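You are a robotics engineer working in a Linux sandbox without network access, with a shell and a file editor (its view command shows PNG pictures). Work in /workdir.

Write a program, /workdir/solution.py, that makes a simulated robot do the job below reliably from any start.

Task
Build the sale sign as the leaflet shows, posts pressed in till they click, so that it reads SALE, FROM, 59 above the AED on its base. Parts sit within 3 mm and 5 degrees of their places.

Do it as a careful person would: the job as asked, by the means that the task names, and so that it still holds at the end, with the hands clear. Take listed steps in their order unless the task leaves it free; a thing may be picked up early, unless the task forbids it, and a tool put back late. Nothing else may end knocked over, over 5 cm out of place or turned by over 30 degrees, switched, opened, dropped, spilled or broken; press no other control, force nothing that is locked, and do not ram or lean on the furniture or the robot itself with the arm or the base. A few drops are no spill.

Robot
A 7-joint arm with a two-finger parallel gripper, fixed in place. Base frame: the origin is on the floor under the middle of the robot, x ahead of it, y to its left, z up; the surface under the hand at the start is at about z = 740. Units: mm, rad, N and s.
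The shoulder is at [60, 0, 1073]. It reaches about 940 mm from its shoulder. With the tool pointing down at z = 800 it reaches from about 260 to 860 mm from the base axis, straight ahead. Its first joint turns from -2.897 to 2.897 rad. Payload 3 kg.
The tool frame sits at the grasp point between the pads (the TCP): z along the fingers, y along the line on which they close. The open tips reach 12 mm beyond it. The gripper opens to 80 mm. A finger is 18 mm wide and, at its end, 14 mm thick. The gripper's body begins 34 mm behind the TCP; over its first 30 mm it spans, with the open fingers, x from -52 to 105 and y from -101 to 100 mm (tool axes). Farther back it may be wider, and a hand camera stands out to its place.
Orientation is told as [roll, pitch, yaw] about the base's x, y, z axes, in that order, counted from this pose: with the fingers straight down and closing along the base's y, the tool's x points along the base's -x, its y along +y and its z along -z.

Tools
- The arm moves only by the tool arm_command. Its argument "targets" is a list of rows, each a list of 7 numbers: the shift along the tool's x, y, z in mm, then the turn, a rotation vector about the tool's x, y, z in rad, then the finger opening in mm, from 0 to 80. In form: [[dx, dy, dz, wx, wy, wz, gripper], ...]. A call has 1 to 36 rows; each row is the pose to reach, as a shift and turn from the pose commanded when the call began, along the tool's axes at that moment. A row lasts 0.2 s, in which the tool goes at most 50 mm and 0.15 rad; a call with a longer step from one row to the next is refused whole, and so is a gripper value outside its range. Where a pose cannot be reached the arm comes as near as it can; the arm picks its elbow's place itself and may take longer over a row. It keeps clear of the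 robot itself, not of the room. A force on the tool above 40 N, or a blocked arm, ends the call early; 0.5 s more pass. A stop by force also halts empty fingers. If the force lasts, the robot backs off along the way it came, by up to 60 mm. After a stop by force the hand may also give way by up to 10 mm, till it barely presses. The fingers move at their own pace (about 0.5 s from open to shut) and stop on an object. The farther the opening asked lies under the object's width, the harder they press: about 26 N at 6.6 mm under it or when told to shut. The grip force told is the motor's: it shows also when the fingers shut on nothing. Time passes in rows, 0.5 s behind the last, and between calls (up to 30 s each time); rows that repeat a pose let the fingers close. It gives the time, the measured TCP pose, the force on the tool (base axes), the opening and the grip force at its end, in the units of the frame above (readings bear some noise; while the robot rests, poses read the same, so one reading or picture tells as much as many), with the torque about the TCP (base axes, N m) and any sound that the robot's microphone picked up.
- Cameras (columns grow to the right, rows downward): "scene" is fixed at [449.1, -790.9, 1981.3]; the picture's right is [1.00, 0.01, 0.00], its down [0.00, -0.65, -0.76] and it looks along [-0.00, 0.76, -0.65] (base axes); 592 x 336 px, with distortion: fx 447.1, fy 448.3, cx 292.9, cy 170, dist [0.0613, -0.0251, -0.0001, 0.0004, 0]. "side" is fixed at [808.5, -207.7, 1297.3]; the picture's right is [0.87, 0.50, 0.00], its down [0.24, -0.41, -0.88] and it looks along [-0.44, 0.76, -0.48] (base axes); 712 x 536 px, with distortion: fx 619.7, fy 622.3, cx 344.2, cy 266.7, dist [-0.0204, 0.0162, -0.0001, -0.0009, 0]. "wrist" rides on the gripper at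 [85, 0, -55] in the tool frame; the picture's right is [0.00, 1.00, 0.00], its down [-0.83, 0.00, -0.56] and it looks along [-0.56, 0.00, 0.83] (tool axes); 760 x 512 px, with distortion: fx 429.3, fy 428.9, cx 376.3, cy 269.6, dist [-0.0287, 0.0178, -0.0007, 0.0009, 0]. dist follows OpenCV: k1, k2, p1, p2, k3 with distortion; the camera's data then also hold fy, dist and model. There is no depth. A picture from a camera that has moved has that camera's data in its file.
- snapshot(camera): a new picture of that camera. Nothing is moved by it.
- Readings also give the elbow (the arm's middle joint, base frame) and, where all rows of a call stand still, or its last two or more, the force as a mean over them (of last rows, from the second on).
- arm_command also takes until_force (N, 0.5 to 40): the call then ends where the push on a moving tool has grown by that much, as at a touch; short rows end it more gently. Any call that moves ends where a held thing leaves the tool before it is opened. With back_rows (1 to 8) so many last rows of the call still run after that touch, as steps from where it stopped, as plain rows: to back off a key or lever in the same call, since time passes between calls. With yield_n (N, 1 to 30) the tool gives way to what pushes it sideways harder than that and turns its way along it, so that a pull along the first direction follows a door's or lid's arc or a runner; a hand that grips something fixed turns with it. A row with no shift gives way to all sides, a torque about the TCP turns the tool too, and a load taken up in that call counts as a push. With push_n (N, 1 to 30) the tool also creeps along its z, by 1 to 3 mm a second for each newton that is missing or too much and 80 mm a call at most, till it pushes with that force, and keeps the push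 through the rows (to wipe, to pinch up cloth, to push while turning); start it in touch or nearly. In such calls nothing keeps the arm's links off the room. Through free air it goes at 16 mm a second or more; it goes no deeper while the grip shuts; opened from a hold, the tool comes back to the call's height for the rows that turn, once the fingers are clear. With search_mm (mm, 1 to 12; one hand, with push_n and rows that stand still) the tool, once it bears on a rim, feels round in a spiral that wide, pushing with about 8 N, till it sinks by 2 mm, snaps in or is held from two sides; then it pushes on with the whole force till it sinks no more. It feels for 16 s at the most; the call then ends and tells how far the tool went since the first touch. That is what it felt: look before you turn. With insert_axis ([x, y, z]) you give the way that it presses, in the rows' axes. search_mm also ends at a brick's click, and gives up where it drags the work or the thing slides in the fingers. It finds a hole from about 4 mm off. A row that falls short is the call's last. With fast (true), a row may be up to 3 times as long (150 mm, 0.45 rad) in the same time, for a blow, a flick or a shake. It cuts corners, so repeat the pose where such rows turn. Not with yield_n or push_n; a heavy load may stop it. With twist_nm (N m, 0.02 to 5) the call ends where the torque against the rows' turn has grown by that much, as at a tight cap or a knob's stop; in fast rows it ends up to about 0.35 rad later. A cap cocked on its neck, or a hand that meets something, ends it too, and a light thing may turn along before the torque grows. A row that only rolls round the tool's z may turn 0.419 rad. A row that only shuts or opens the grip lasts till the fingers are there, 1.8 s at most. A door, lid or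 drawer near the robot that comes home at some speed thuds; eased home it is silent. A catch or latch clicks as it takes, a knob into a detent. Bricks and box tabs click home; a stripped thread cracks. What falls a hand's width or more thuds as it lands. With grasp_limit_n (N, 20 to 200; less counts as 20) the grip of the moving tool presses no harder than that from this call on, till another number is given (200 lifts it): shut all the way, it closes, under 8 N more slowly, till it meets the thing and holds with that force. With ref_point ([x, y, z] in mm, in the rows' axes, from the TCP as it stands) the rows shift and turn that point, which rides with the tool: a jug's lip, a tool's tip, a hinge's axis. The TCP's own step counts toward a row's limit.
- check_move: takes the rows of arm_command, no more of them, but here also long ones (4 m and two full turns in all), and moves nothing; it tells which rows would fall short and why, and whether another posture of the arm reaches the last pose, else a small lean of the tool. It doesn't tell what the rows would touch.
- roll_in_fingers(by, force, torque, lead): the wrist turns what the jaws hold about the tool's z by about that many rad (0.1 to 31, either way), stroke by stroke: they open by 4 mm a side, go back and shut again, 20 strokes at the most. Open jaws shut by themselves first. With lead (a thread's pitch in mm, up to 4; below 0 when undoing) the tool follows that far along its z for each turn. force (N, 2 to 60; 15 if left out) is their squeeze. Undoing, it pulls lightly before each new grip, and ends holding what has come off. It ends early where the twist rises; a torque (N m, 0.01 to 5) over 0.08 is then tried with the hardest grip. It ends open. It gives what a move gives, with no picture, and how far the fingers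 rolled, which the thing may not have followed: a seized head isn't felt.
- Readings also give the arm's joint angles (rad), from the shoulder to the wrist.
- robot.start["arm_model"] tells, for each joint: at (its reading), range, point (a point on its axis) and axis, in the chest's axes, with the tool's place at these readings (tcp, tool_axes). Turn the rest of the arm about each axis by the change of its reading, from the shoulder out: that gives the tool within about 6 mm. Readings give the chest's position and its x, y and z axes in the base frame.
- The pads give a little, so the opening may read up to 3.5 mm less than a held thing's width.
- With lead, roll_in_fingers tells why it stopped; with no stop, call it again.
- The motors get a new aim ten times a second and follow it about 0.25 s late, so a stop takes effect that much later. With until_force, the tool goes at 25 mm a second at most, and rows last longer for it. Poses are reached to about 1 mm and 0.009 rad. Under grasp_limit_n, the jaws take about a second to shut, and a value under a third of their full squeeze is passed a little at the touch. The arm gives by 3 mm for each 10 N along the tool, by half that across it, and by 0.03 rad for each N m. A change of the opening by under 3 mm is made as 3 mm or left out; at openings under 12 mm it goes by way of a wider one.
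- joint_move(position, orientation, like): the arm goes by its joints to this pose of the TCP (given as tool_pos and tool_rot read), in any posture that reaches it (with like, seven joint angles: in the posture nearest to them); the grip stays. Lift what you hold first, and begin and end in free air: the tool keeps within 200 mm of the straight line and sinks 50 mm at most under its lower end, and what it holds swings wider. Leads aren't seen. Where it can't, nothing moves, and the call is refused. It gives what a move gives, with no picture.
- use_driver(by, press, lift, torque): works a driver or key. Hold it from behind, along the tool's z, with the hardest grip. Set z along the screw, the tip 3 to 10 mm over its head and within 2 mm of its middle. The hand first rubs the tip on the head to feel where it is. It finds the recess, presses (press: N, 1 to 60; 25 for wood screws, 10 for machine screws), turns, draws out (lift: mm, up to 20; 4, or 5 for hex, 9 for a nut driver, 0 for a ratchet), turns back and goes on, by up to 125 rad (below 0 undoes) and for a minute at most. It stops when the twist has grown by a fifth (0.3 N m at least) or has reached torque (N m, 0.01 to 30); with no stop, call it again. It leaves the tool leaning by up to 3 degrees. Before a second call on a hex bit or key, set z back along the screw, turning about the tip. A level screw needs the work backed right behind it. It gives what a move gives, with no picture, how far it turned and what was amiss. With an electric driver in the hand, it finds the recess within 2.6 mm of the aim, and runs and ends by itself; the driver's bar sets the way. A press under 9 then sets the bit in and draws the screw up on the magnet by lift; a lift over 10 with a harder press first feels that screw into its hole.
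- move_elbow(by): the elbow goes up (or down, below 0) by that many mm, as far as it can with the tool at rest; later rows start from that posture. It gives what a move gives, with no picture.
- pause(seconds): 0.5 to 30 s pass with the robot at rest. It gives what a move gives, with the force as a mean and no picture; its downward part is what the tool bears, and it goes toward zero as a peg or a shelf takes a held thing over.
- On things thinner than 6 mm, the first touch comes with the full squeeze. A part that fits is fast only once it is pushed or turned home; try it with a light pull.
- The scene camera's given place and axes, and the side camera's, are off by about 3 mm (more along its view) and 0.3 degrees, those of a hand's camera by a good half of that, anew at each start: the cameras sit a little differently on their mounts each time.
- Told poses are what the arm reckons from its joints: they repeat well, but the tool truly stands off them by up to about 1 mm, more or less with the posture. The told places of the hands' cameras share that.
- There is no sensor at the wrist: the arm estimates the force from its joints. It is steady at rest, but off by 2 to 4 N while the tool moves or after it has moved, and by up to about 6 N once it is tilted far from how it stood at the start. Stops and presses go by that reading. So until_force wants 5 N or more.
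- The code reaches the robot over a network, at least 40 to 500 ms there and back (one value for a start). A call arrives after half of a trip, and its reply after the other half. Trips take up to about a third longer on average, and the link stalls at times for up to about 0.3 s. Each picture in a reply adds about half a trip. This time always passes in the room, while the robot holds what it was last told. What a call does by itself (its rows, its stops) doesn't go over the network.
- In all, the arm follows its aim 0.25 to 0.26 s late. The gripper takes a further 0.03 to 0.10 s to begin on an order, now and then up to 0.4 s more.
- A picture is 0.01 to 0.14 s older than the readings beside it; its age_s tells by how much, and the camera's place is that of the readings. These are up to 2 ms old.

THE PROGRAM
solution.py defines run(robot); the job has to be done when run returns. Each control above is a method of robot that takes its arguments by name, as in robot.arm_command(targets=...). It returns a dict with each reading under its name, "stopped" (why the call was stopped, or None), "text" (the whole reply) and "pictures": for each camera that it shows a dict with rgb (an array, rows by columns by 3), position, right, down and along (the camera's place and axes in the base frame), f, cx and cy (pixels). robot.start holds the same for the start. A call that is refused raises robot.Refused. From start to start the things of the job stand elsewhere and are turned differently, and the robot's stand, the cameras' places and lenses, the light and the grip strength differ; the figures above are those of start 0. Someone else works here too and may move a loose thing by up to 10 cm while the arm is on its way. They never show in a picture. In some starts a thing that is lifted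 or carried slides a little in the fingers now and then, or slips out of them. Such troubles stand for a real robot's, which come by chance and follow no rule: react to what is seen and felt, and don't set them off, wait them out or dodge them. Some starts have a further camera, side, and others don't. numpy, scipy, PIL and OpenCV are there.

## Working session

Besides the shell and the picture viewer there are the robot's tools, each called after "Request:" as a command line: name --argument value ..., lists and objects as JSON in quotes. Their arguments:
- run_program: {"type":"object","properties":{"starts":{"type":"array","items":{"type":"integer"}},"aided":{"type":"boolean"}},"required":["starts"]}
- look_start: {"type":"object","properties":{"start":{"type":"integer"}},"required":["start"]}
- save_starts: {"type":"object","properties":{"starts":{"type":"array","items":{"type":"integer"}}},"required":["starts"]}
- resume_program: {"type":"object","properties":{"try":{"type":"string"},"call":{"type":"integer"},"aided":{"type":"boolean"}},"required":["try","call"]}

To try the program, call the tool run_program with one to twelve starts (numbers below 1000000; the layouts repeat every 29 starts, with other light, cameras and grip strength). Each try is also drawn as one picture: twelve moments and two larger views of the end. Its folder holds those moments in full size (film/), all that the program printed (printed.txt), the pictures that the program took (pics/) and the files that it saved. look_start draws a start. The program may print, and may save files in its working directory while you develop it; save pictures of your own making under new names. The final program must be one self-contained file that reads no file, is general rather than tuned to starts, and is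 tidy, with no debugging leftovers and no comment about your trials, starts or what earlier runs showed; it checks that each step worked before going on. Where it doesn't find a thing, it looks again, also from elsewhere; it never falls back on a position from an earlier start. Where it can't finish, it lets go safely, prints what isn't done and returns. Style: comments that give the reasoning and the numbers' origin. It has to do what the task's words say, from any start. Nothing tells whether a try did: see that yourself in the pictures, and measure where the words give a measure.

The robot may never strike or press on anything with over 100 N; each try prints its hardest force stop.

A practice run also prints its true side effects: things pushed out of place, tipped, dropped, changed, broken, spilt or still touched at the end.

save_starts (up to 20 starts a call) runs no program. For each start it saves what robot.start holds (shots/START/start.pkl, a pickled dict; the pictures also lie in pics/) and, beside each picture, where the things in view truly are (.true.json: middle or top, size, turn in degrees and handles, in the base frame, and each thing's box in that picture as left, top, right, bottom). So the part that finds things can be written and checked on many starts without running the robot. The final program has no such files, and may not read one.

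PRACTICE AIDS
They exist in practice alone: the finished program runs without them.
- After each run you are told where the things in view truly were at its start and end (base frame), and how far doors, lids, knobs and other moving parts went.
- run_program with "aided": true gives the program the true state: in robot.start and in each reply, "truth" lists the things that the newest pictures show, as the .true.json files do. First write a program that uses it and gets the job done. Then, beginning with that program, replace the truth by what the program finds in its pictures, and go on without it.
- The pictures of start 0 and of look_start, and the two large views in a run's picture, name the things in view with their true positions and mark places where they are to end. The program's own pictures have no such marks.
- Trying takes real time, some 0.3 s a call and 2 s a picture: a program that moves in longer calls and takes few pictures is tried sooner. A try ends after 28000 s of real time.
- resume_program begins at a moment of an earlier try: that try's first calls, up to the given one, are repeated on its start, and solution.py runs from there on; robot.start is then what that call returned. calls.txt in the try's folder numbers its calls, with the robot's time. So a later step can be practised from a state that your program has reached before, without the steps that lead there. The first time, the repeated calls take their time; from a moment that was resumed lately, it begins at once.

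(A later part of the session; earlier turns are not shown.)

```bash
cd /workdir; awk '$1>=430 && $1<=945' runs/028_start49/log.txt | grep -v "  cand\| way " | cut -c1-190
```

```text
  430 #63 held (0.36 0.51) [0.23 0.49 35.5]
  430 #63 load 0.51 [0.23 0.03 0.49 0.00 35.5 -0.00] 5.68
  440 #64 held (0.47 0.47) [0.10 -0.05 -2.93]
  440 #64 load 0.47 [0.06 0.03 0.03 0.00 -0.23 0.00] 0.08
  440 #64 check card rack 0.68 [-2.70 0.00 0.00 0.00 0.00 1.33]
  440 #64 off [2.97 -1.28 8.11 -1.29 0.62 -1.05]
  442 #65 check card rack 0.66 [0.71 -0.28 0.00 0.00 0.00 -0.80]
  442 #65 off [-0.77 0.38 2.88 -1.10 0.37 0.09]
  444 #66 check card rack 0.47 [2.03 0.08 0.00 0.00 0.00 0.43]
  444 #66 TROUBLE the card rack is not where it was
  452 #67 locate card rack 0.65
  452 #67 found again card rack [0.61 -0.82 0.00]
  461 #68 held (0.46 0.46) [0.01 0.10 1.03]
  461 #68 load 0.46 [0.06 0.03 0.03 0.00 -0.24 0.00] 0.07
  461 #68 check card rack 0.67 [-1.46 0.42 0.00 0.00 0.00 0.59]
  461 #68 off [1.60 -0.74 8.37 -3.99 -0.24 -4.59]
  463 #69 check card rack 0.59 [2.40 -0.27 0.00 0.00 0.00 -3.89]
  463 #69 off [-1.87 -0.32 2.32 4.93 -1.83 7.78]
  465 #70 check card rack 0.45 [0.08 0.04 0.00 0.00 0.00 2.40]
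  465 #70 off [-0.59 -0.46 2.07 -3.69 -0.91 -0.90]
  467 #71 check card rack 0.51 [0.09 -0.17 0.00 0.00 0.00 4.29]
  467 #71 off [0.51 0.95 0.17 3.26 2.82 -3.49]
  472 #72 down [0.00 0.00] False -3.78 0.00
  474 #72 plan base 0.75 [57.0 -0.00 43.0] [0.00 0.00 -1.00] [0.00 0.00 174.0] [0.00 0.00 -1.00]
  479 #73 check card rack 0.83 [-0.59 -0.16 0.00 0.00 0.00 0.66]
  479 #73 check SALE 0.68 [2.20 0.71 0.03 -6.08 0.07 -14.5]
  486 #74 grasp off [-0.30 -0.81 0.24 3.38 -1.57 7.80] 2.50
  488 #75 held (0.15 0.44) [-0.08 25.8 -36.1]
  488 #75 load 0.44 [-0.08 0.03 25.8 0.00 -36.1 0.00] 26.51
  488 #75 SLIPPED
  491 #75 down [0.00 0.00] False -4.53 0
  493 #75 plan base 0.70 [57.0 -0.00 43.0] [0.00 0.00 -1.00] [0.00 0.00 174.0] [0.00 0.00 -1.00]
  496 #76 check card rack 0.75 [0.02 -0.29 0.00 0.00 0.00 -1.48]
  496 #76 check SALE 0.51 [-2.32 1.74 0.02 61.4 -0.11 7.93]
  504 #77 grasp off [-1.15 1.43 0.55 36.4 2.97 0.30] 2.50
  506 #78 held (0.30 0.43) [-0.22 4.95 15.5]
  506 #78 load 0.43 [-0.22 0.03 4.95 -0.00 15.5 0.00] 7.04
  506 #78 SLIPPED
  510 #78 down [0.00 0.00] False -4.00 0
  512 #78 plan base 0.96 [57.0 -0.00 43.0] [0.00 0.00 -1.00] [0.00 0.00 174.0] [0.00 0.00 -1.00]
  516 #79 check card rack 0.74 [0.07 0.10 0.00 0.00 0.00 0.29]
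  516 #79 check SALE 0.61 [1.44 -1.26 -0.04 -43.7 0.09 3.17]
  524 #80 grasp off [0.42 -1.94 -0.02 -33.8 1.05 26.0] 2.50
  527 #81 held (0.25 0.58) [0.02 26.2 -34.4]
  527 #81 load 0.58 [0.02 0.03 26.2 -0.00 -34.4 0.00] 26.91
  527 #81 SLIPPED
  529 #81 down [0.00 0.00] False -3.88 0
  532 #81 plan base 0.69 [57.0 -0.00 43.0] [0.00 0.00 -1.00] [0.00 0.00 174.0] [0.00 0.00 -1.00]
  534 #82 check card rack 0.77 [-0.21 -0.36 0.00 0.00 0.00 -1.89]
  534 #82 check SALE 0.42 [-1.30 0.60 -0.06 8.51 0.01 -1.15]
  534 #82 TROUBLE the SALE is not where it was
  534 #82 search SALE [313.2 641.9 773.0]
  551 #85 found 3 0.54 [297.6 654.1 772.8] ()
  572 #88 found 3 0.67 [298.3 653.9 772.6] ()
  572 #88 orient (0.00 0.00 0.00 0.00)
  587 #89 orient (0.00 0.00 0.00 0.00)
  587 #89 lies None False [-0.01 0.05 1.00] [298.3 653.9 772.6]
  587 #89 plan card rack 2.94 [-65.0 0.00 35.0] [0.00 0.00 -1.00] [-108.0 -62.5 8.00] [0.00 0.00 -1.00]
  596 #90 check card rack 0.91 [-0.74 0.01 0.00 0.00 0.00 -0.04]
  603 #91 check SALE 0.57 [0.22 -0.06 0.00 -0.00 0.00 -0.72]
  608 #92 grasp off [0.62 0.64 0.08 0.05 -2.78 0.84] 2.80
  610 #93 held (0.79 0.82) [0.03 -0.44 -4.89]
  610 #93 load 0.79 [-0.23 0.03 -0.20 0.00 -0.45 0.00] 0.36
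  631 #94 held (0.77 0.81) [-0.12 -0.26 -4.14]
  631 #94 load 0.77 [-0.28 0.03 -0.12 0.00 -1.67 0.00] 0.49
  631 #94 check card rack 0.82 [0.97 -1.22 0.00 0.00 0.00 10.2]
  631 #94 off [-0.83 1.72 8.29 1.49 1.17 -7.70]
  634 #95 check card rack 0.87 [-0.28 -0.30 0.00 0.00 0.00 -2.28]
  634 #95 off [0.24 -0.54 3.01 1.47 1.05 -5.59]
  637 #95 down [0.00 0.00] False -0.45 0.00
  640 #95 search SALE [189.4 688.9 773.0]
  662 #98 found 3 0.76 [189.2 689.6 772.9] ()
  684 #101 found 3 0.83 [195.5 694.4 774.0] ()
  684 #101 orient (-0.05 0.00 0.29 0.00)
  694 #102 orient (0.00 -0.05 0.00 0.29)
  694 #102 lies None False [0.00 0.31 0.95] [195.5 694.4 774.0]
  694 #102 plan table 2.06 [0.00 3.68 42.3] [0.00 -0.21 -0.98] [23.4 551.5 0.00] [0.00 -0.21 -0.98]
  706 #103 check SALE 0.39 [0.02 -0.11 0.00 0.00 -0.00 1.03]
  711 #103 TROUBLE the hand met something at the SALE
  711 #103 search SALE [195.4 694.3 774.0]
  729 #106 found 3 0.70 [189.0 688.7 772.9] ()
  751 #109 found 3 0.76 [189.2 688.6 773.0] ()
  751 #109 orient (0.00 0.00 0.00 0.00)
  766 #110 orient (0.00 0.00 0.00 0.00)
  766 #110 lies None False [0.00 0.00 1.00] [189.2 688.6 773.0]
  766 #110 plan card rack 1.70 [0.00 0.00 35.0] [0.00 0.00 -1.00] [-108.0 -62.5 8.00] [0.00 0.00 -1.00]
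  773 #111 check card rack 0.91 [0.13 0.11 0.00 0.00 0.00 0.85]
  781 #112 check SALE 0.86 [0.22 -0.31 0.00 -0.00 -0.00 0.88]
  787 #113 grasp off [0.21 0.51 0.02 -2.03 -1.25 0.31] 2.80
  789 #114 held (0.61 0.61) [0.09 0.09 5.38]
  789 #114 load 0.61 [0.11 0.03 -0.12 0.00 4.10 0.00] 0.50
  795 #115 held (0.60 0.60) [0.10 0.11 5.34]
  795 #115 load 0.60 [0.11 0.03 -0.10 0.00 4.16 0.00] 0.49
  795 #115 check card rack 0.69 [0.07 -0.44 0.00 0.00 0.00 1.43]
  795 #115 off [0.03 -0.52 8.50 -1.85 3.89 0.18]
  797 #116 check card rack 0.70 [-0.22 0.30 0.00 0.00 0.00 -0.01]
  797 #116 off [-0.55 0.56 2.49 -1.68 3.98 0.28]
  799 #117 check card rack 0.67 [0.12 -0.22 0.00 0.00 0.00 0.49]
  799 #117 off [0.36 -0.38 2.62 5.69 -5.79 0.07]
  802 #117 down [0.00 0.00] True -0.26 0.00
  805 #117 search SALE [188.6 688.7 773.0]
  823 #120 found 3 0.73 [189.0 689.2 773.0] ()
  845 #123 found 3 0.79 [189.1 689.1 773.0] ()
  845 #123 orient (0.00 0.00 0.00 0.00)
  859 #124 orient (0.00 0.00 0.00 0.00)
  859 #124 lies None False [-0.00 0.00 1.00] [189.1 689.1 773.0]
  859 #124 plan card rack 1.70 [0.00 0.00 35.0] [0.00 0.00 -1.00] [-108.0 -62.5 8.00] [0.00 0.00 -1.00]
  866 #125 check card rack 0.91 [0.26 -0.14 0.00 0.00 0.00 0.59]
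  874 #126 check SALE 0.77 [0.56 -0.26 0.00 -0.00 -0.00 0.37]
  880 #127 grasp off [-0.46 0.52 -0.34 -0.06 3.04 -2.18] 2.80
  882 #128 held (0.37 0.59) [0.29 2.36 7.74]
  882 #128 load 0.59 [0.29 0.03 2.36 0.00 7.74 0.00] 3.01
  887 #129 held (0.33 0.60) [0.36 2.34 8.63]
  887 #129 load 0.60 [0.36 0.03 2.34 0.00 8.63 0.00] 3.06
  887 #129 check card rack 0.73 [-0.11 -0.15 0.00 0.00 0.00 0.32]
  887 #129 off [-0.48 -0.32 5.70 0.06 9.40 0.58]
  889 #130 check card rack 0.68 [0.19 0.22 0.00 0.00 0.00 0.57]
  889 #130 off [-0.60 -0.62 3.59 -0.70 1.24 0.41]
  891 #131 check card rack 0.68 [-0.26 -0.11 0.00 0.00 0.00 -0.73]
  891 #131 off [0.35 0.42 1.09 -0.93 1.29 1.18]
  894 #131 down [0.00 0.00] True -1.80 0.00
  897 #131 search SALE [188.5 689.0 773.0]
  915 #134 found 3 0.77 [187.1 689.5 769.2] ()
  937 #137 found 3 1.36 [189.2 689.4 773.0] ()
  937 #137 orient (0.00 0.95 0.00 0.00)
  937 #137 lies card rack True [0.00 -0.00 1.00] [189.2 689.4 773.0]
  937 #137 plan base 0.11 [15.0 -0.00 43.0] [0.00 0.00 -1.00] [0.00 0.00 174.0] [0.00 0.00 -1.00]
```

```bash
cd /workdir; awk '$1>=395 && $1<=540' runs/028_start51/log.txt | grep -v "  cand\| way " | cut -c1-190; echo; awk '$1>=500 && $1<=720' runs/028_start42/log.txt | grep -v "  cand\| way " | cut -c1-190
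```

```text
  395 #67 check card rack 0.88 [0.24 -0.32 0.00 0.00 0.00 -0.12]
  395 #67 off [-0.38 0.26 3.19 -1.15 1.64 3.47]
  398 #67 down [0.00 0.00] False -3.57 0.00
  400 #67 plan base 0.73 [57.0 -0.00 43.0] [0.00 0.00 -1.00] [0.00 0.00 174.0] [0.00 0.00 -1.00]
  404 #68 check card rack 0.82 [1.09 0.45 0.00 0.00 0.00 0.88]
  404 #68 check SALE 0.66 [4.65 0.71 0.04 26.7 0.01 -1.48]
  411 #69 grasp off [-0.35 -0.30 -0.03 -19.3 3.86 8.47] 2.50
  413 #70 held (0.23 0.57) [0.10 27.8 -43.0]
  413 #70 load 0.57 [0.10 0.06 27.8 -0.00 -43.0 0.00] 28.64
  413 #70 SLIPPED
  414 #70 down [0.00 0.00] False -4.31 0
  417 #70 plan base 0.71 [57.0 -0.00 43.0] [0.00 0.00 -1.00] [0.00 0.00 174.0] [0.00 0.00 -1.00]
  419 #71 check card rack 0.78 [-0.04 -0.07 0.00 0.00 0.00 -0.68]
  419 #71 check SALE 0.67 [0.67 0.83 0.04 27.6 -0.13 8.87]
  424 #72 grasp off [-0.76 -0.27 0.10 -21.4 2.17 0.35] 2.50
  427 #73 held (0.10 0.49) [0.10 26.6 -40.2]
  427 #73 load 0.49 [0.10 0.06 26.6 0.00 -40.2 0.00] 27.39
  427 #73 SLIPPED
  428 #73 down [0.00 0.00] False -4.70 0
  430 #73 plan base 0.71 [57.0 -0.00 43.0] [0.00 0.00 -1.00] [0.00 0.00 174.0] [0.00 0.00 -1.00]
  433 #74 check card rack 0.83 [0.12 -0.16 0.00 0.00 0.00 0.65]
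  433 #74 check SALE 0.68 [-0.06 0.08 0.05 -14.1 0.00 -1.52]
  438 #75 grasp off [-0.97 -1.28 -0.14 -6.05 5.16 2.29] 2.50
  440 #76 held (0.17 0.45) [0.05 25.4 -51.5]
  440 #76 load 0.45 [0.05 0.06 25.4 0.00 -51.5 0.00] 26.40
  440 #76 SLIPPED
  442 #76 down [0.00 0.00] False -3.65 0
  444 #76 plan base 0.71 [57.0 -0.00 43.0] [0.00 0.00 -1.00] [0.00 0.00 174.0] [0.00 0.00 -1.00]
  447 #77 check card rack 0.72 [-0.27 -0.44 0.00 0.00 0.00 -2.07]
  447 #77 check SALE 0.55 [0.76 1.44 -0.01 60.5 -0.04 2.71]
  453 #78 grasp off [-0.77 1.04 0.53 44.9 6.17 -2.82] 2.50
  455 #79 held (0.15 0.32) [-0.42 4.41 2.51]
  455 #79 load 0.32 [-0.42 0.06 4.41 0.00 2.51 0.00] 4.77
  465 #80 held (0.29 0.70) [0.27 22.9 -257.5]
  465 #80 load 0.70 [0.27 0.06 22.9 0.00 -257.5 0.00] 28.51
  471 #81 held (0.43 0.55) [0.83 -2.82 -18.4]
  471 #81 load 0.55 [0.83 0.06 -2.82 -0.00 -18.4 0.00] 5.42
  477 #82 held (0.48 0.55) [0.84 -1.90 106.6]
  477 #82 load 0.48 [-0.70 0.06 -0.23 0.00 -0.71 0.00] 0.80
  477 #82 check base 0.75 [-0.22 -0.54 0.00 0.00 0.00 -0.48]
  477 #82 off [-1.45 0.91 11.0 -4.62 17.6 -2.61]
  479 #83 check base 0.69 [-0.13 0.05 0.00 0.00 0.00 0.16]
  479 #83 off [-0.49 -0.08 3.68 -1.23 1.87 0.68]
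  481 #84 held (0.57 0.57) [-0.06 1.05 -3.95]
  481 #84 load 0.57 [0.24 0.06 0.09 -0.00 1.07 0.00] 0.37
  485 #84 down [0.00 0.00] False -3.49 -0.00
  488 #84   !! (heard: thud)
  492 #85 check base 0.64 [-0.47 0.65 0.00 0.00 0.00 -1.84]
  492 #85 seated SALE (0.05 -4)
  492 #85 search SALE [482.8 579.4 939.0]
  495 #86 check base 0.63 [0.10 0.10 0.00 0.00 0.00 -0.05]
  495 #86 seated SALE (0.06 -4)
  510 #89 found 3 1.39 [481.8 688.2 741.8] ()
  532 #92 found 3 1.24 [481.4 687.9 742.0] ()
  532 #92 orient (0.96 0.00 0.51 0.00)
  532 #92 lies None True [0.00 -1.00 0.00] [481.5 687.9 741.5]
  532 #92 plan card rack 3.94 [43.3 -14.3 25.0] [-0.39 0.92 0.00] [3.40 -62.5 84.0] [0.27 0.88 -0.39]

  500 #77 held (0.72 0.72) [0.19 -0.20 0.44]
  500 #77 load 0.72 [0.10 -0.02 -0.08 -0.00 0.61 0.00] 0.15
  500 #77 check card rack 0.71 [0.22 0.35 0.00 0.00 0.00 -0.26]
  500 #77 off [0.78 0.15 7.97 0.58 1.71 -0.86]
  501 #78 check card rack 0.74 [-0.10 -0.34 0.00 0.00 0.00 0.19]
  501 #78 off [0.31 -0.04 3.62 0.08 1.34 -1.30]
  504 #78 down [0.00 0.00] True 14.54 0.00
  507 #78 down [0.00 1.50] True 14.57 0.00
  511 #78 down [0.00 -1.50] True 14.41 0.00
  515 #78 down [0.00 3.00] True 14.21 0.00
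  519 #78 down [0.00 -3.00] True 15.10 0.00
  523 #78 down [0.00 4.50] True 14.44 0.00
  527 #78 down [0.00 -4.50] True 15.11 0.00
  550 #79 held (0.51 0.64) [0.12 -0.23 -13.7]
  550 #79 load 0.64 [0.12 -0.02 -0.23 -0.00 -13.7 0.00] 2.11
  550 #79 off [0.65 -0.58 10.9 -3.96 -1.69 -1.70]
  555 #80 down [0.00 0.00] True 0.95 0.00
  557 #80 search SALE [634.9 149.6 765.0]
  575 #83 found 3 1.42 [634.7 149.1 764.8] ()
  595 #86 found 3 1.47 [634.6 149.2 764.5] ()
  595 #86 orient (0.96 0.00 0.48 0.00)
  595 #86 lies None True [0.00 0.00 1.00] [634.6 149.2 765.0]
  595 #86 plan base 0.26 [15.0 -0.00 43.0] [0.00 0.00 -1.00] [0.00 0.00 174.0] [0.00 0.00 -1.00]
  606 #87 check base 0.77 [1.29 0.20 0.00 0.00 0.00 0.74]
  614 #88 check SALE 0.74 [0.49 0.61 0.00 0.00 0.00 -1.27]
  619 #89 grasp off [-0.42 -0.71 0.20 1.15 -3.52 -0.38] 2.80
  621 #90 held (0.47 0.48) [0.02 -0.66 -4.67]
  621 #90 load 0.47 [-0.18 -0.02 -0.05 0.00 -1.88 0.00] 0.35
  638 #91 held (0.69 0.64) [0.05 -0.98 -6.89]
  638 #91 load 0.69 [-0.33 -0.02 0.08 0.00 -2.24 -0.00] 0.48
  638 #91 check base 0.72 [-0.09 0.17 0.00 0.00 0.00 1.44]
  638 #91 off [0.45 -0.03 7.22 -4.49 2.86 -3.98]
  640 #92 check base 0.69 [0.40 -0.11 0.00 0.00 0.00 -0.81]
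  640 #92 off [-0.21 -0.33 3.42 2.99 -2.08 -2.37]
  642 #93 held (0.57 0.59) [-0.18 -0.46 -5.86]
  642 #93 load 0.57 [-0.33 -0.02 0.10 0.00 -1.79 0.00] 0.46
  647 #93 down [0.00 0.00] True 0.08 -0.00
  654 #94 check base 0.67 [-0.17 0.60 0.00 0.00 0.00 1.94]
  654 #94 seated SALE (0.97 0)
  654 #94 == top bar
  654 #94 slide top bar [18.0 -108.0 0.00] 0 [0.42 0.24 -0.88]
  674 #94 slid [760.2 378.8 771.5] [-0.50 3.70 10.2] 0.00
  675 #94 search top bar [750.6 409.3 748.0]
  696 #97 found 3 1.00 [750.6 409.5 747.7] ()
  716 #100 found 3 0.97 [750.8 409.7 747.1] ()
  716 #100 lies None True [0.00 0.00 1.00] [750.5 409.6 748.0]
  716 #100 plan base 2.46 [-50.0 0.00 15.0] [0.15 0.00 -0.99] [0.00 0.00 226.0] [-0.09 0.12 -0.99]
```

```bash
cd /workdir/dev; cat pair.py | head -30; awk '$1>=385 && $1<=432' ../runs/028_start49/log.txt | grep -v "  cand\| way " | cut -c1-190; awk '$1>=350 && $1<=396' ../runs/028_start51/log.txt | grep -v "  cand\| way " | cut -c1-190; python pair.py 3 640 28:49:62 28:49:63 28:49:75 28:49:78 28:49:81 28:51:70
```

```text
from load import *
ims=[];lab=[]
for a in sys.argv[3:]:
    r,s,i=map(int,a.split(':')); v,S=restore(kept(r,s)[i]); ims.append(draw(v,S.things(but=[S.leaflet]),S.things(),2 if int(sys.argv[2])>760 else 1)); lab.append(a)
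sheet(ims,'/workdir/v/sheet.png',int(sys.argv[1]),int(sys.argv[2]),lab)
  385 #54 grasp off [-1.34 -0.27 0.27 -8.51 -0.22 -11.8] 2.80
  387 #55 held (0.72 0.73) [0.09 0.49 13.1]
  387 #55 load 0.72 [0.65 0.03 -0.08 0.00 4.90 0.00] 1.04
  397 #56 held (0.79 0.81) [0.14 0.50 8.92]
  397 #56 load 0.79 [0.58 0.03 0.02 0.00 2.13 0.00] 0.74
  397 #56 check base 0.75 [-0.03 -0.60 0.00 0.00 0.00 -5.15]
  397 #56 off [0.58 0.59 7.81 2.34 -3.27 7.33]
  399 #57 check base 0.75 [-0.22 0.15 0.00 0.00 0.00 0.64]
  399 #57 off [-0.16 -0.04 3.28 1.93 -2.79 -2.08]
  402 #58 held (0.46 0.60) [-0.22 2.94 105.9]
  402 #58 load 0.60 [-0.22 0.03 2.94 -0.00 105.9 0.00] 17.65
  410 #59 held (0.58 0.73) [0.15 2.54 127.0]
  410 #59 load 0.73 [0.15 0.03 2.54 0.00 127.0 0.00] 20.41
  418 #60 held (0.55 0.67) [0.47 2.41 135.0]
  418 #60 load 0.67 [0.47 0.03 2.41 0.00 135.0 0.00] 21.63
  425 #61 held (0.53 0.68) [0.81 1.89 132.0]
  425 #61 load 0.68 [0.81 0.03 1.89 0.00 132.0 0.00] 21.05
  425 #61 check base 0.77 [0.03 -0.19 0.00 0.00 0.00 0.31]
  425 #61 off [7.00 -0.46 -1.39 4.04 -130.2 2.03]
  427 #62 check base 0.44 [-0.21 0.63 0.00 0.00 0.00 6.58]
  427 #62 off [-0.07 0.35 2.98 -0.23 -1.77 -12.6]
  430 #63 held (0.36 0.51) [0.23 0.49 35.5]
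  430 #63 load 0.51 [0.23 0.03 0.49 0.00 35.5 -0.00] 5.68
  352 #57 held (0.84 0.84) [0.61 -0.29 -3.15]
  352 #57 load 0.84 [0.37 0.06 -0.03 0.00 0.36 0.00] 0.39
  352 #57 check base 0.73 [0.37 -0.88 0.00 0.00 0.00 0.95]
  352 #57 off [-0.01 1.22 7.83 -2.89 -2.86 1.19]
  354 #58 check base 0.75 [0.40 0.17 0.00 0.00 0.00 1.04]
  354 #58 off [-0.07 0.01 2.61 -2.77 -3.02 0.30]
  356 #59 held (0.50 0.65) [0.28 1.99 73.0]
  356 #59 load 0.65 [0.28 0.06 1.99 -0.00 73.0 0.00] 12.02
  363 #60 held (0.60 0.81) [0.32 2.33 96.7]
  363 #60 load 0.81 [0.32 0.06 2.33 0.00 96.7 -0.00] 15.61
  369 #61 held (0.53 0.72) [0.61 2.24 106.1]
  369 #61 load 0.72 [0.61 0.06 2.24 0.00 106.1 -0.00] 16.97
  375 #62 held (0.52 0.63) [0.38 2.37 107.6]
  375 #62 load 0.63 [0.38 0.06 2.37 0.00 107.6 0.00] 17.15
  375 #62 check base 0.81 [-0.05 -0.02 0.00 0.00 0.00 -0.38]
  375 #62 off [5.86 1.29 -0.64 -3.34 -107.8 -3.29]
  377 #63 check base 0.76 [-0.01 -0.06 0.00 0.00 0.00 0.55]
  377 #63 off [-0.70 -0.54 3.44 2.75 1.65 3.63]
  378 #64 check base 0.77 [-0.19 0.61 0.00 0.00 0.00 -0.47]
  378 #64 off [0.27 -0.27 1.33 3.45 0.95 3.50]
  380 #65 held (0.42 0.57) [0.74 1.56 83.1]
  380 #65 load 0.57 [0.74 0.06 1.56 0.00 83.1 0.00] 13.37
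  394 #66 held (0.46 0.45) [0.06 -0.34 -5.15]
  394 #66 load 0.46 [-0.09 0.06 -0.09 0.00 -0.03 0.00] 0.14
  394 #66 check card rack 0.90 [-1.38 -0.17 0.00 0.00 0.00 -2.57]
  394 #66 off [2.35 -1.08 8.33 -1.51 1.96 3.07]
  395 #67 check card rack 0.88 [0.24 -0.32 0.00 0.00 0.00 -0.12]
  395 #67 off [-0.38 0.26 3.19 -1.15 1.64 3.47]
```

View /workdir/v/sheet.png

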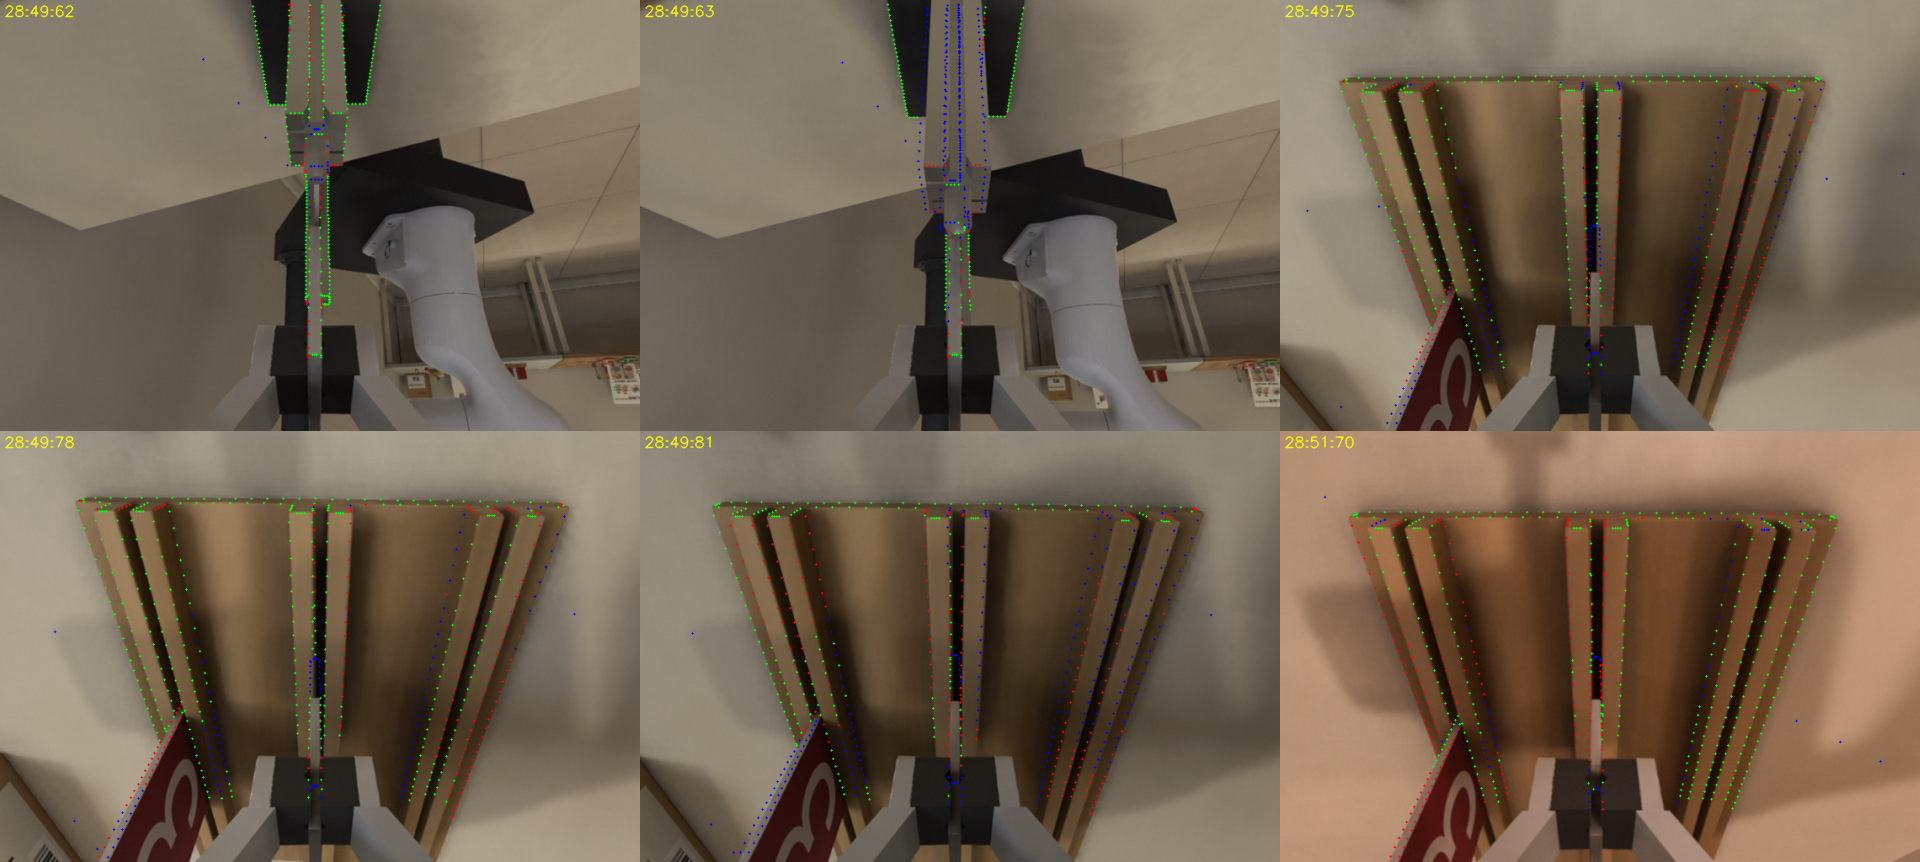

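```bash
cd /workdir; for s in 42 43 49 51; do echo "--- $s"; awk '/== SALE/{f=1} /== top bar/{f=0} f' runs/028_start$s/log.txt | grep -E "plan|load|off|down" | head -22 | cut -c1-150; done; grep -h "plan base" runs/028*/log.txt | awk '{print $6,$7,$8}' | sort | uniq -c
```

```text
--- 42
  334 #51 plan base 1.41 [57.0 -0.00 43.0] [0.00 0.00 -1.00] [0.00 0.00 174.0] [0.00 0.00 -1.00]
  356 #53 grasp off [-0.93 0.24 -0.26 6.82 -0.31 -7.04] 2.80
  358 #54 load 0.72 [-0.14 -0.02 0.11 -0.00 -3.13 0.00] 0.41
  368 #55 load 0.65 [-0.26 -0.02 -0.27 0.00 0.20 0.00] 0.38
  368 #55 off [0.66 1.10 7.92 1.59 -1.38 -1.91]
  370 #56 off [0.04 0.10 3.12 1.59 -1.39 -4.16]
  373 #57 load 0.62 [0.16 -0.02 0.77 0.00 58.1 -0.00] 8.96
  380 #58 load 0.71 [0.03 -0.02 -1.49 0.00 -61.9 0.00] 10.12
  387 #59 load 0.78 [0.07 -0.02 -0.05 -0.00 -0.57 -0.00] 0.16
  387 #59 off [0.53 0.57 7.83 -0.37 -2.00 -4.01]
  389 #60 off [0.02 -0.47 2.54 -0.30 -2.66 7.04]
  391 #61 load 0.55 [0.25 -0.02 1.19 -0.00 55.5 -0.00] 8.99
  409 #62 load 0.72 [0.00 -0.02 -1.39 -0.00 -51.5 -0.00] 8.55
  418 #63 load 0.72 [0.03 -0.02 -0.02 -0.00 -0.57 0.00] 0.10
  418 #63 off [0.66 -0.04 8.07 -1.44 3.49 2.47]
  420 #64 off [0.71 0.39 2.79 -0.42 -7.59 -4.19]
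  421 #65 off [-0.21 -0.24 1.82 4.47 -0.38 -3.91]
  424 #65 down [0.00 0.00] True 1.32 0.00
  426 #65 plan base 1.44 [57.0 -0.00 43.0] [0.00 0.00 -1.00] [0.00 0.00 174.0] [0.00 0.00 -1.00]
  440 #67 grasp off [-0.65 -0.03 -0.25 -5.57 3.09 -14.4] 2.80
  443 #68 load 0.76 [-0.22 -0.02 -0.16 0.00 -0.25 -0.00] 0.30
  455 #69 load 0.69 [-0.34 -0.02 -0.07 0.00 -3.08 -0.00] 0.68
--- 43
  507 #88 plan base 0.68 [57.0 -0.00 43.0] [0.00 0.00 -1.00] [0.00 0.00 174.0] [0.00 0.00 -1.00]
  520 #90 grasp off [-1.19 0.49 -0.56 -0.08 -1.78 8.97] 2.80
  522 #91 load 0.71 [-0.13 -0.06 -0.00 0.00 -1.73 -0.00] 0.32
  531 #92 load 0.70 [-0.16 -0.06 -0.41 -0.00 1.72 -0.00] 0.47
  531 #92 off [-0.65 1.41 7.93 -1.62 -1.66 2.13]
  533 #93 off [-0.09 -0.01 2.91 -1.90 -1.74 1.67]
  535 #94 load 0.43 [-0.31 -0.06 -0.29 -0.00 0.88 -0.00] 0.44
  539 #94 down [0.00 0.00] True 0.53 0.00
--- 49
  369 #52 plan base 0.69 [57.0 -0.00 43.0] [0.00 0.00 -1.00] [0.00 0.00 174.0] [0.00 0.00 -1.00]
  385 #54 grasp off [-1.34 -0.27 0.27 -8.51 -0.22 -11.8] 2.80
  387 #55 load 0.72 [0.65 0.03 -0.08 0.00 4.90 0.00] 1.04
  397 #56 load 0.79 [0.58 0.03 0.02 0.00 2.13 0.00] 0.74
  397 #56 off [0.58 0.59 7.81 2.34 -3.27 7.33]
  399 #57 off [-0.16 -0.04 3.28 1.93 -2.79 -2.08]
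  402 #58 load 0.60 [-0.22 0.03 2.94 -0.00 105.9 0.00] 17.65
  410 #59 load 0.73 [0.15 0.03 2.54 0.00 127.0 0.00] 20.41
  418 #60 load 0.67 [0.47 0.03 2.41 0.00 135.0 0.00] 21.63
  425 #61 load 0.68 [0.81 0.03 1.89 0.00 132.0 0.00] 21.05
  425 #61 off [7.00 -0.46 -1.39 4.04 -130.2 2.03]
  427 #62 off [-0.07 0.35 2.98 -0.23 -1.77 -12.6]
  430 #63 load 0.51 [0.23 0.03 0.49 0.00 35.5 -0.00] 5.68
  440 #64 load 0.47 [0.06 0.03 0.03 0.00 -0.23 0.00] 0.08
  440 #64 off [2.97 -1.28 8.11 -1.29 0.62 -1.05]
  442 #65 off [-0.77 0.38 2.88 -1.10 0.37 0.09]
  461 #68 load 0.46 [0.06 0.03 0.03 0.00 -0.24 0.00] 0.07
  461 #68 off [1.60 -0.74 8.37 -3.99 -0.24 -4.59]
  463 #69 off [-1.87 -0.32 2.32 4.93 -1.83 7.78]
  465 #70 off [-0.59 -0.46 2.07 -3.69 -0.91 -0.90]
  467 #71 off [0.51 0.95 0.17 3.26 2.82 -3.49]
  472 #72 down [0.00 0.00] False -3.78 0.00
--- 51
  326 #53 plan base 0.71 [57.0 -0.00 43.0] [0.00 0.00 -1.00] [0.00 0.00 174.0] [0.00 0.00 -1.00]
  341 #55 grasp off [2.28 -0.82 0.18 -6.67 4.12 -6.78] 2.50
  343 #56 load 0.94 [0.51 0.06 -0.17 -0.00 3.17 -0.00] 0.69
  352 #57 load 0.84 [0.37 0.06 -0.03 0.00 0.36 0.00] 0.39
  352 #57 off [-0.01 1.22 7.83 -2.89 -2.86 1.19]
  354 #58 off [-0.07 0.01 2.61 -2.77 -3.02 0.30]
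  356 #59 load 0.65 [0.28 0.06 1.99 -0.00 73.0 0.00] 12.02
  363 #60 load 0.81 [0.32 0.06 2.33 0.00 96.7 -0.00] 15.61
  369 #61 load 0.72 [0.61 0.06 2.24 0.00 106.1 -0.00] 16.97
  375 #62 load 0.63 [0.38 0.06 2.37 0.00 107.6 0.00] 17.15
  375 #62 off [5.86 1.29 -0.64 -3.34 -107.8 -3.29]
  377 #63 off [-0.70 -0.54 3.44 2.75 1.65 3.63]
  378 #64 off [0.27 -0.27 1.33 3.45 0.95 3.50]
  380 #65 load 0.57 [0.74 0.06 1.56 0.00 83.1 0.00] 13.37
  394 #66 load 0.46 [-0.09 0.06 -0.09 0.00 -0.03 0.00] 0.14
  394 #66 off [2.35 -1.08 8.33 -1.51 1.96 3.07]
  395 #67 off [-0.38 0.26 3.19 -1.15 1.64 3.47]
  398 #67 down [0.00 0.00] False -3.57 0.00
  400 #67 plan base 0.73 [57.0 -0.00 43.0] [0.00 0.00 -1.00] [0.00 0.00 174.0] [0.00 0.00 -1.00]
  411 #69 grasp off [-0.35 -0.30 -0.03 -19.3 3.86 8.47] 2.50
  413 #70 load 0.57 [0.10 0.06 27.8 -0.00 -43.0 0.00] 28.64
  414 #70 down [0.00 0.00] False -4.31 0
      3 [-15.0 0.00 33.0]
      5 [-28.0 0.00 15.0]
      5 [-4.00 0.00 93.0]
      2 [-50.0 0.00 15.0]
     24 [0.00 0.00 179.0]
     12 [0.00 0.00 85.0]
     10 [0.00 0.00 93.0]
      9 [15.0 -0.00 33.0]
      3 [15.0 -0.00 43.0]
      9 [28.0 -0.00 15.0]
     16 [4.00 -0.00 93.0]
      1 [57.0 -0.00 33.0]
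     21 [57.0 -0.00 43.0]
```

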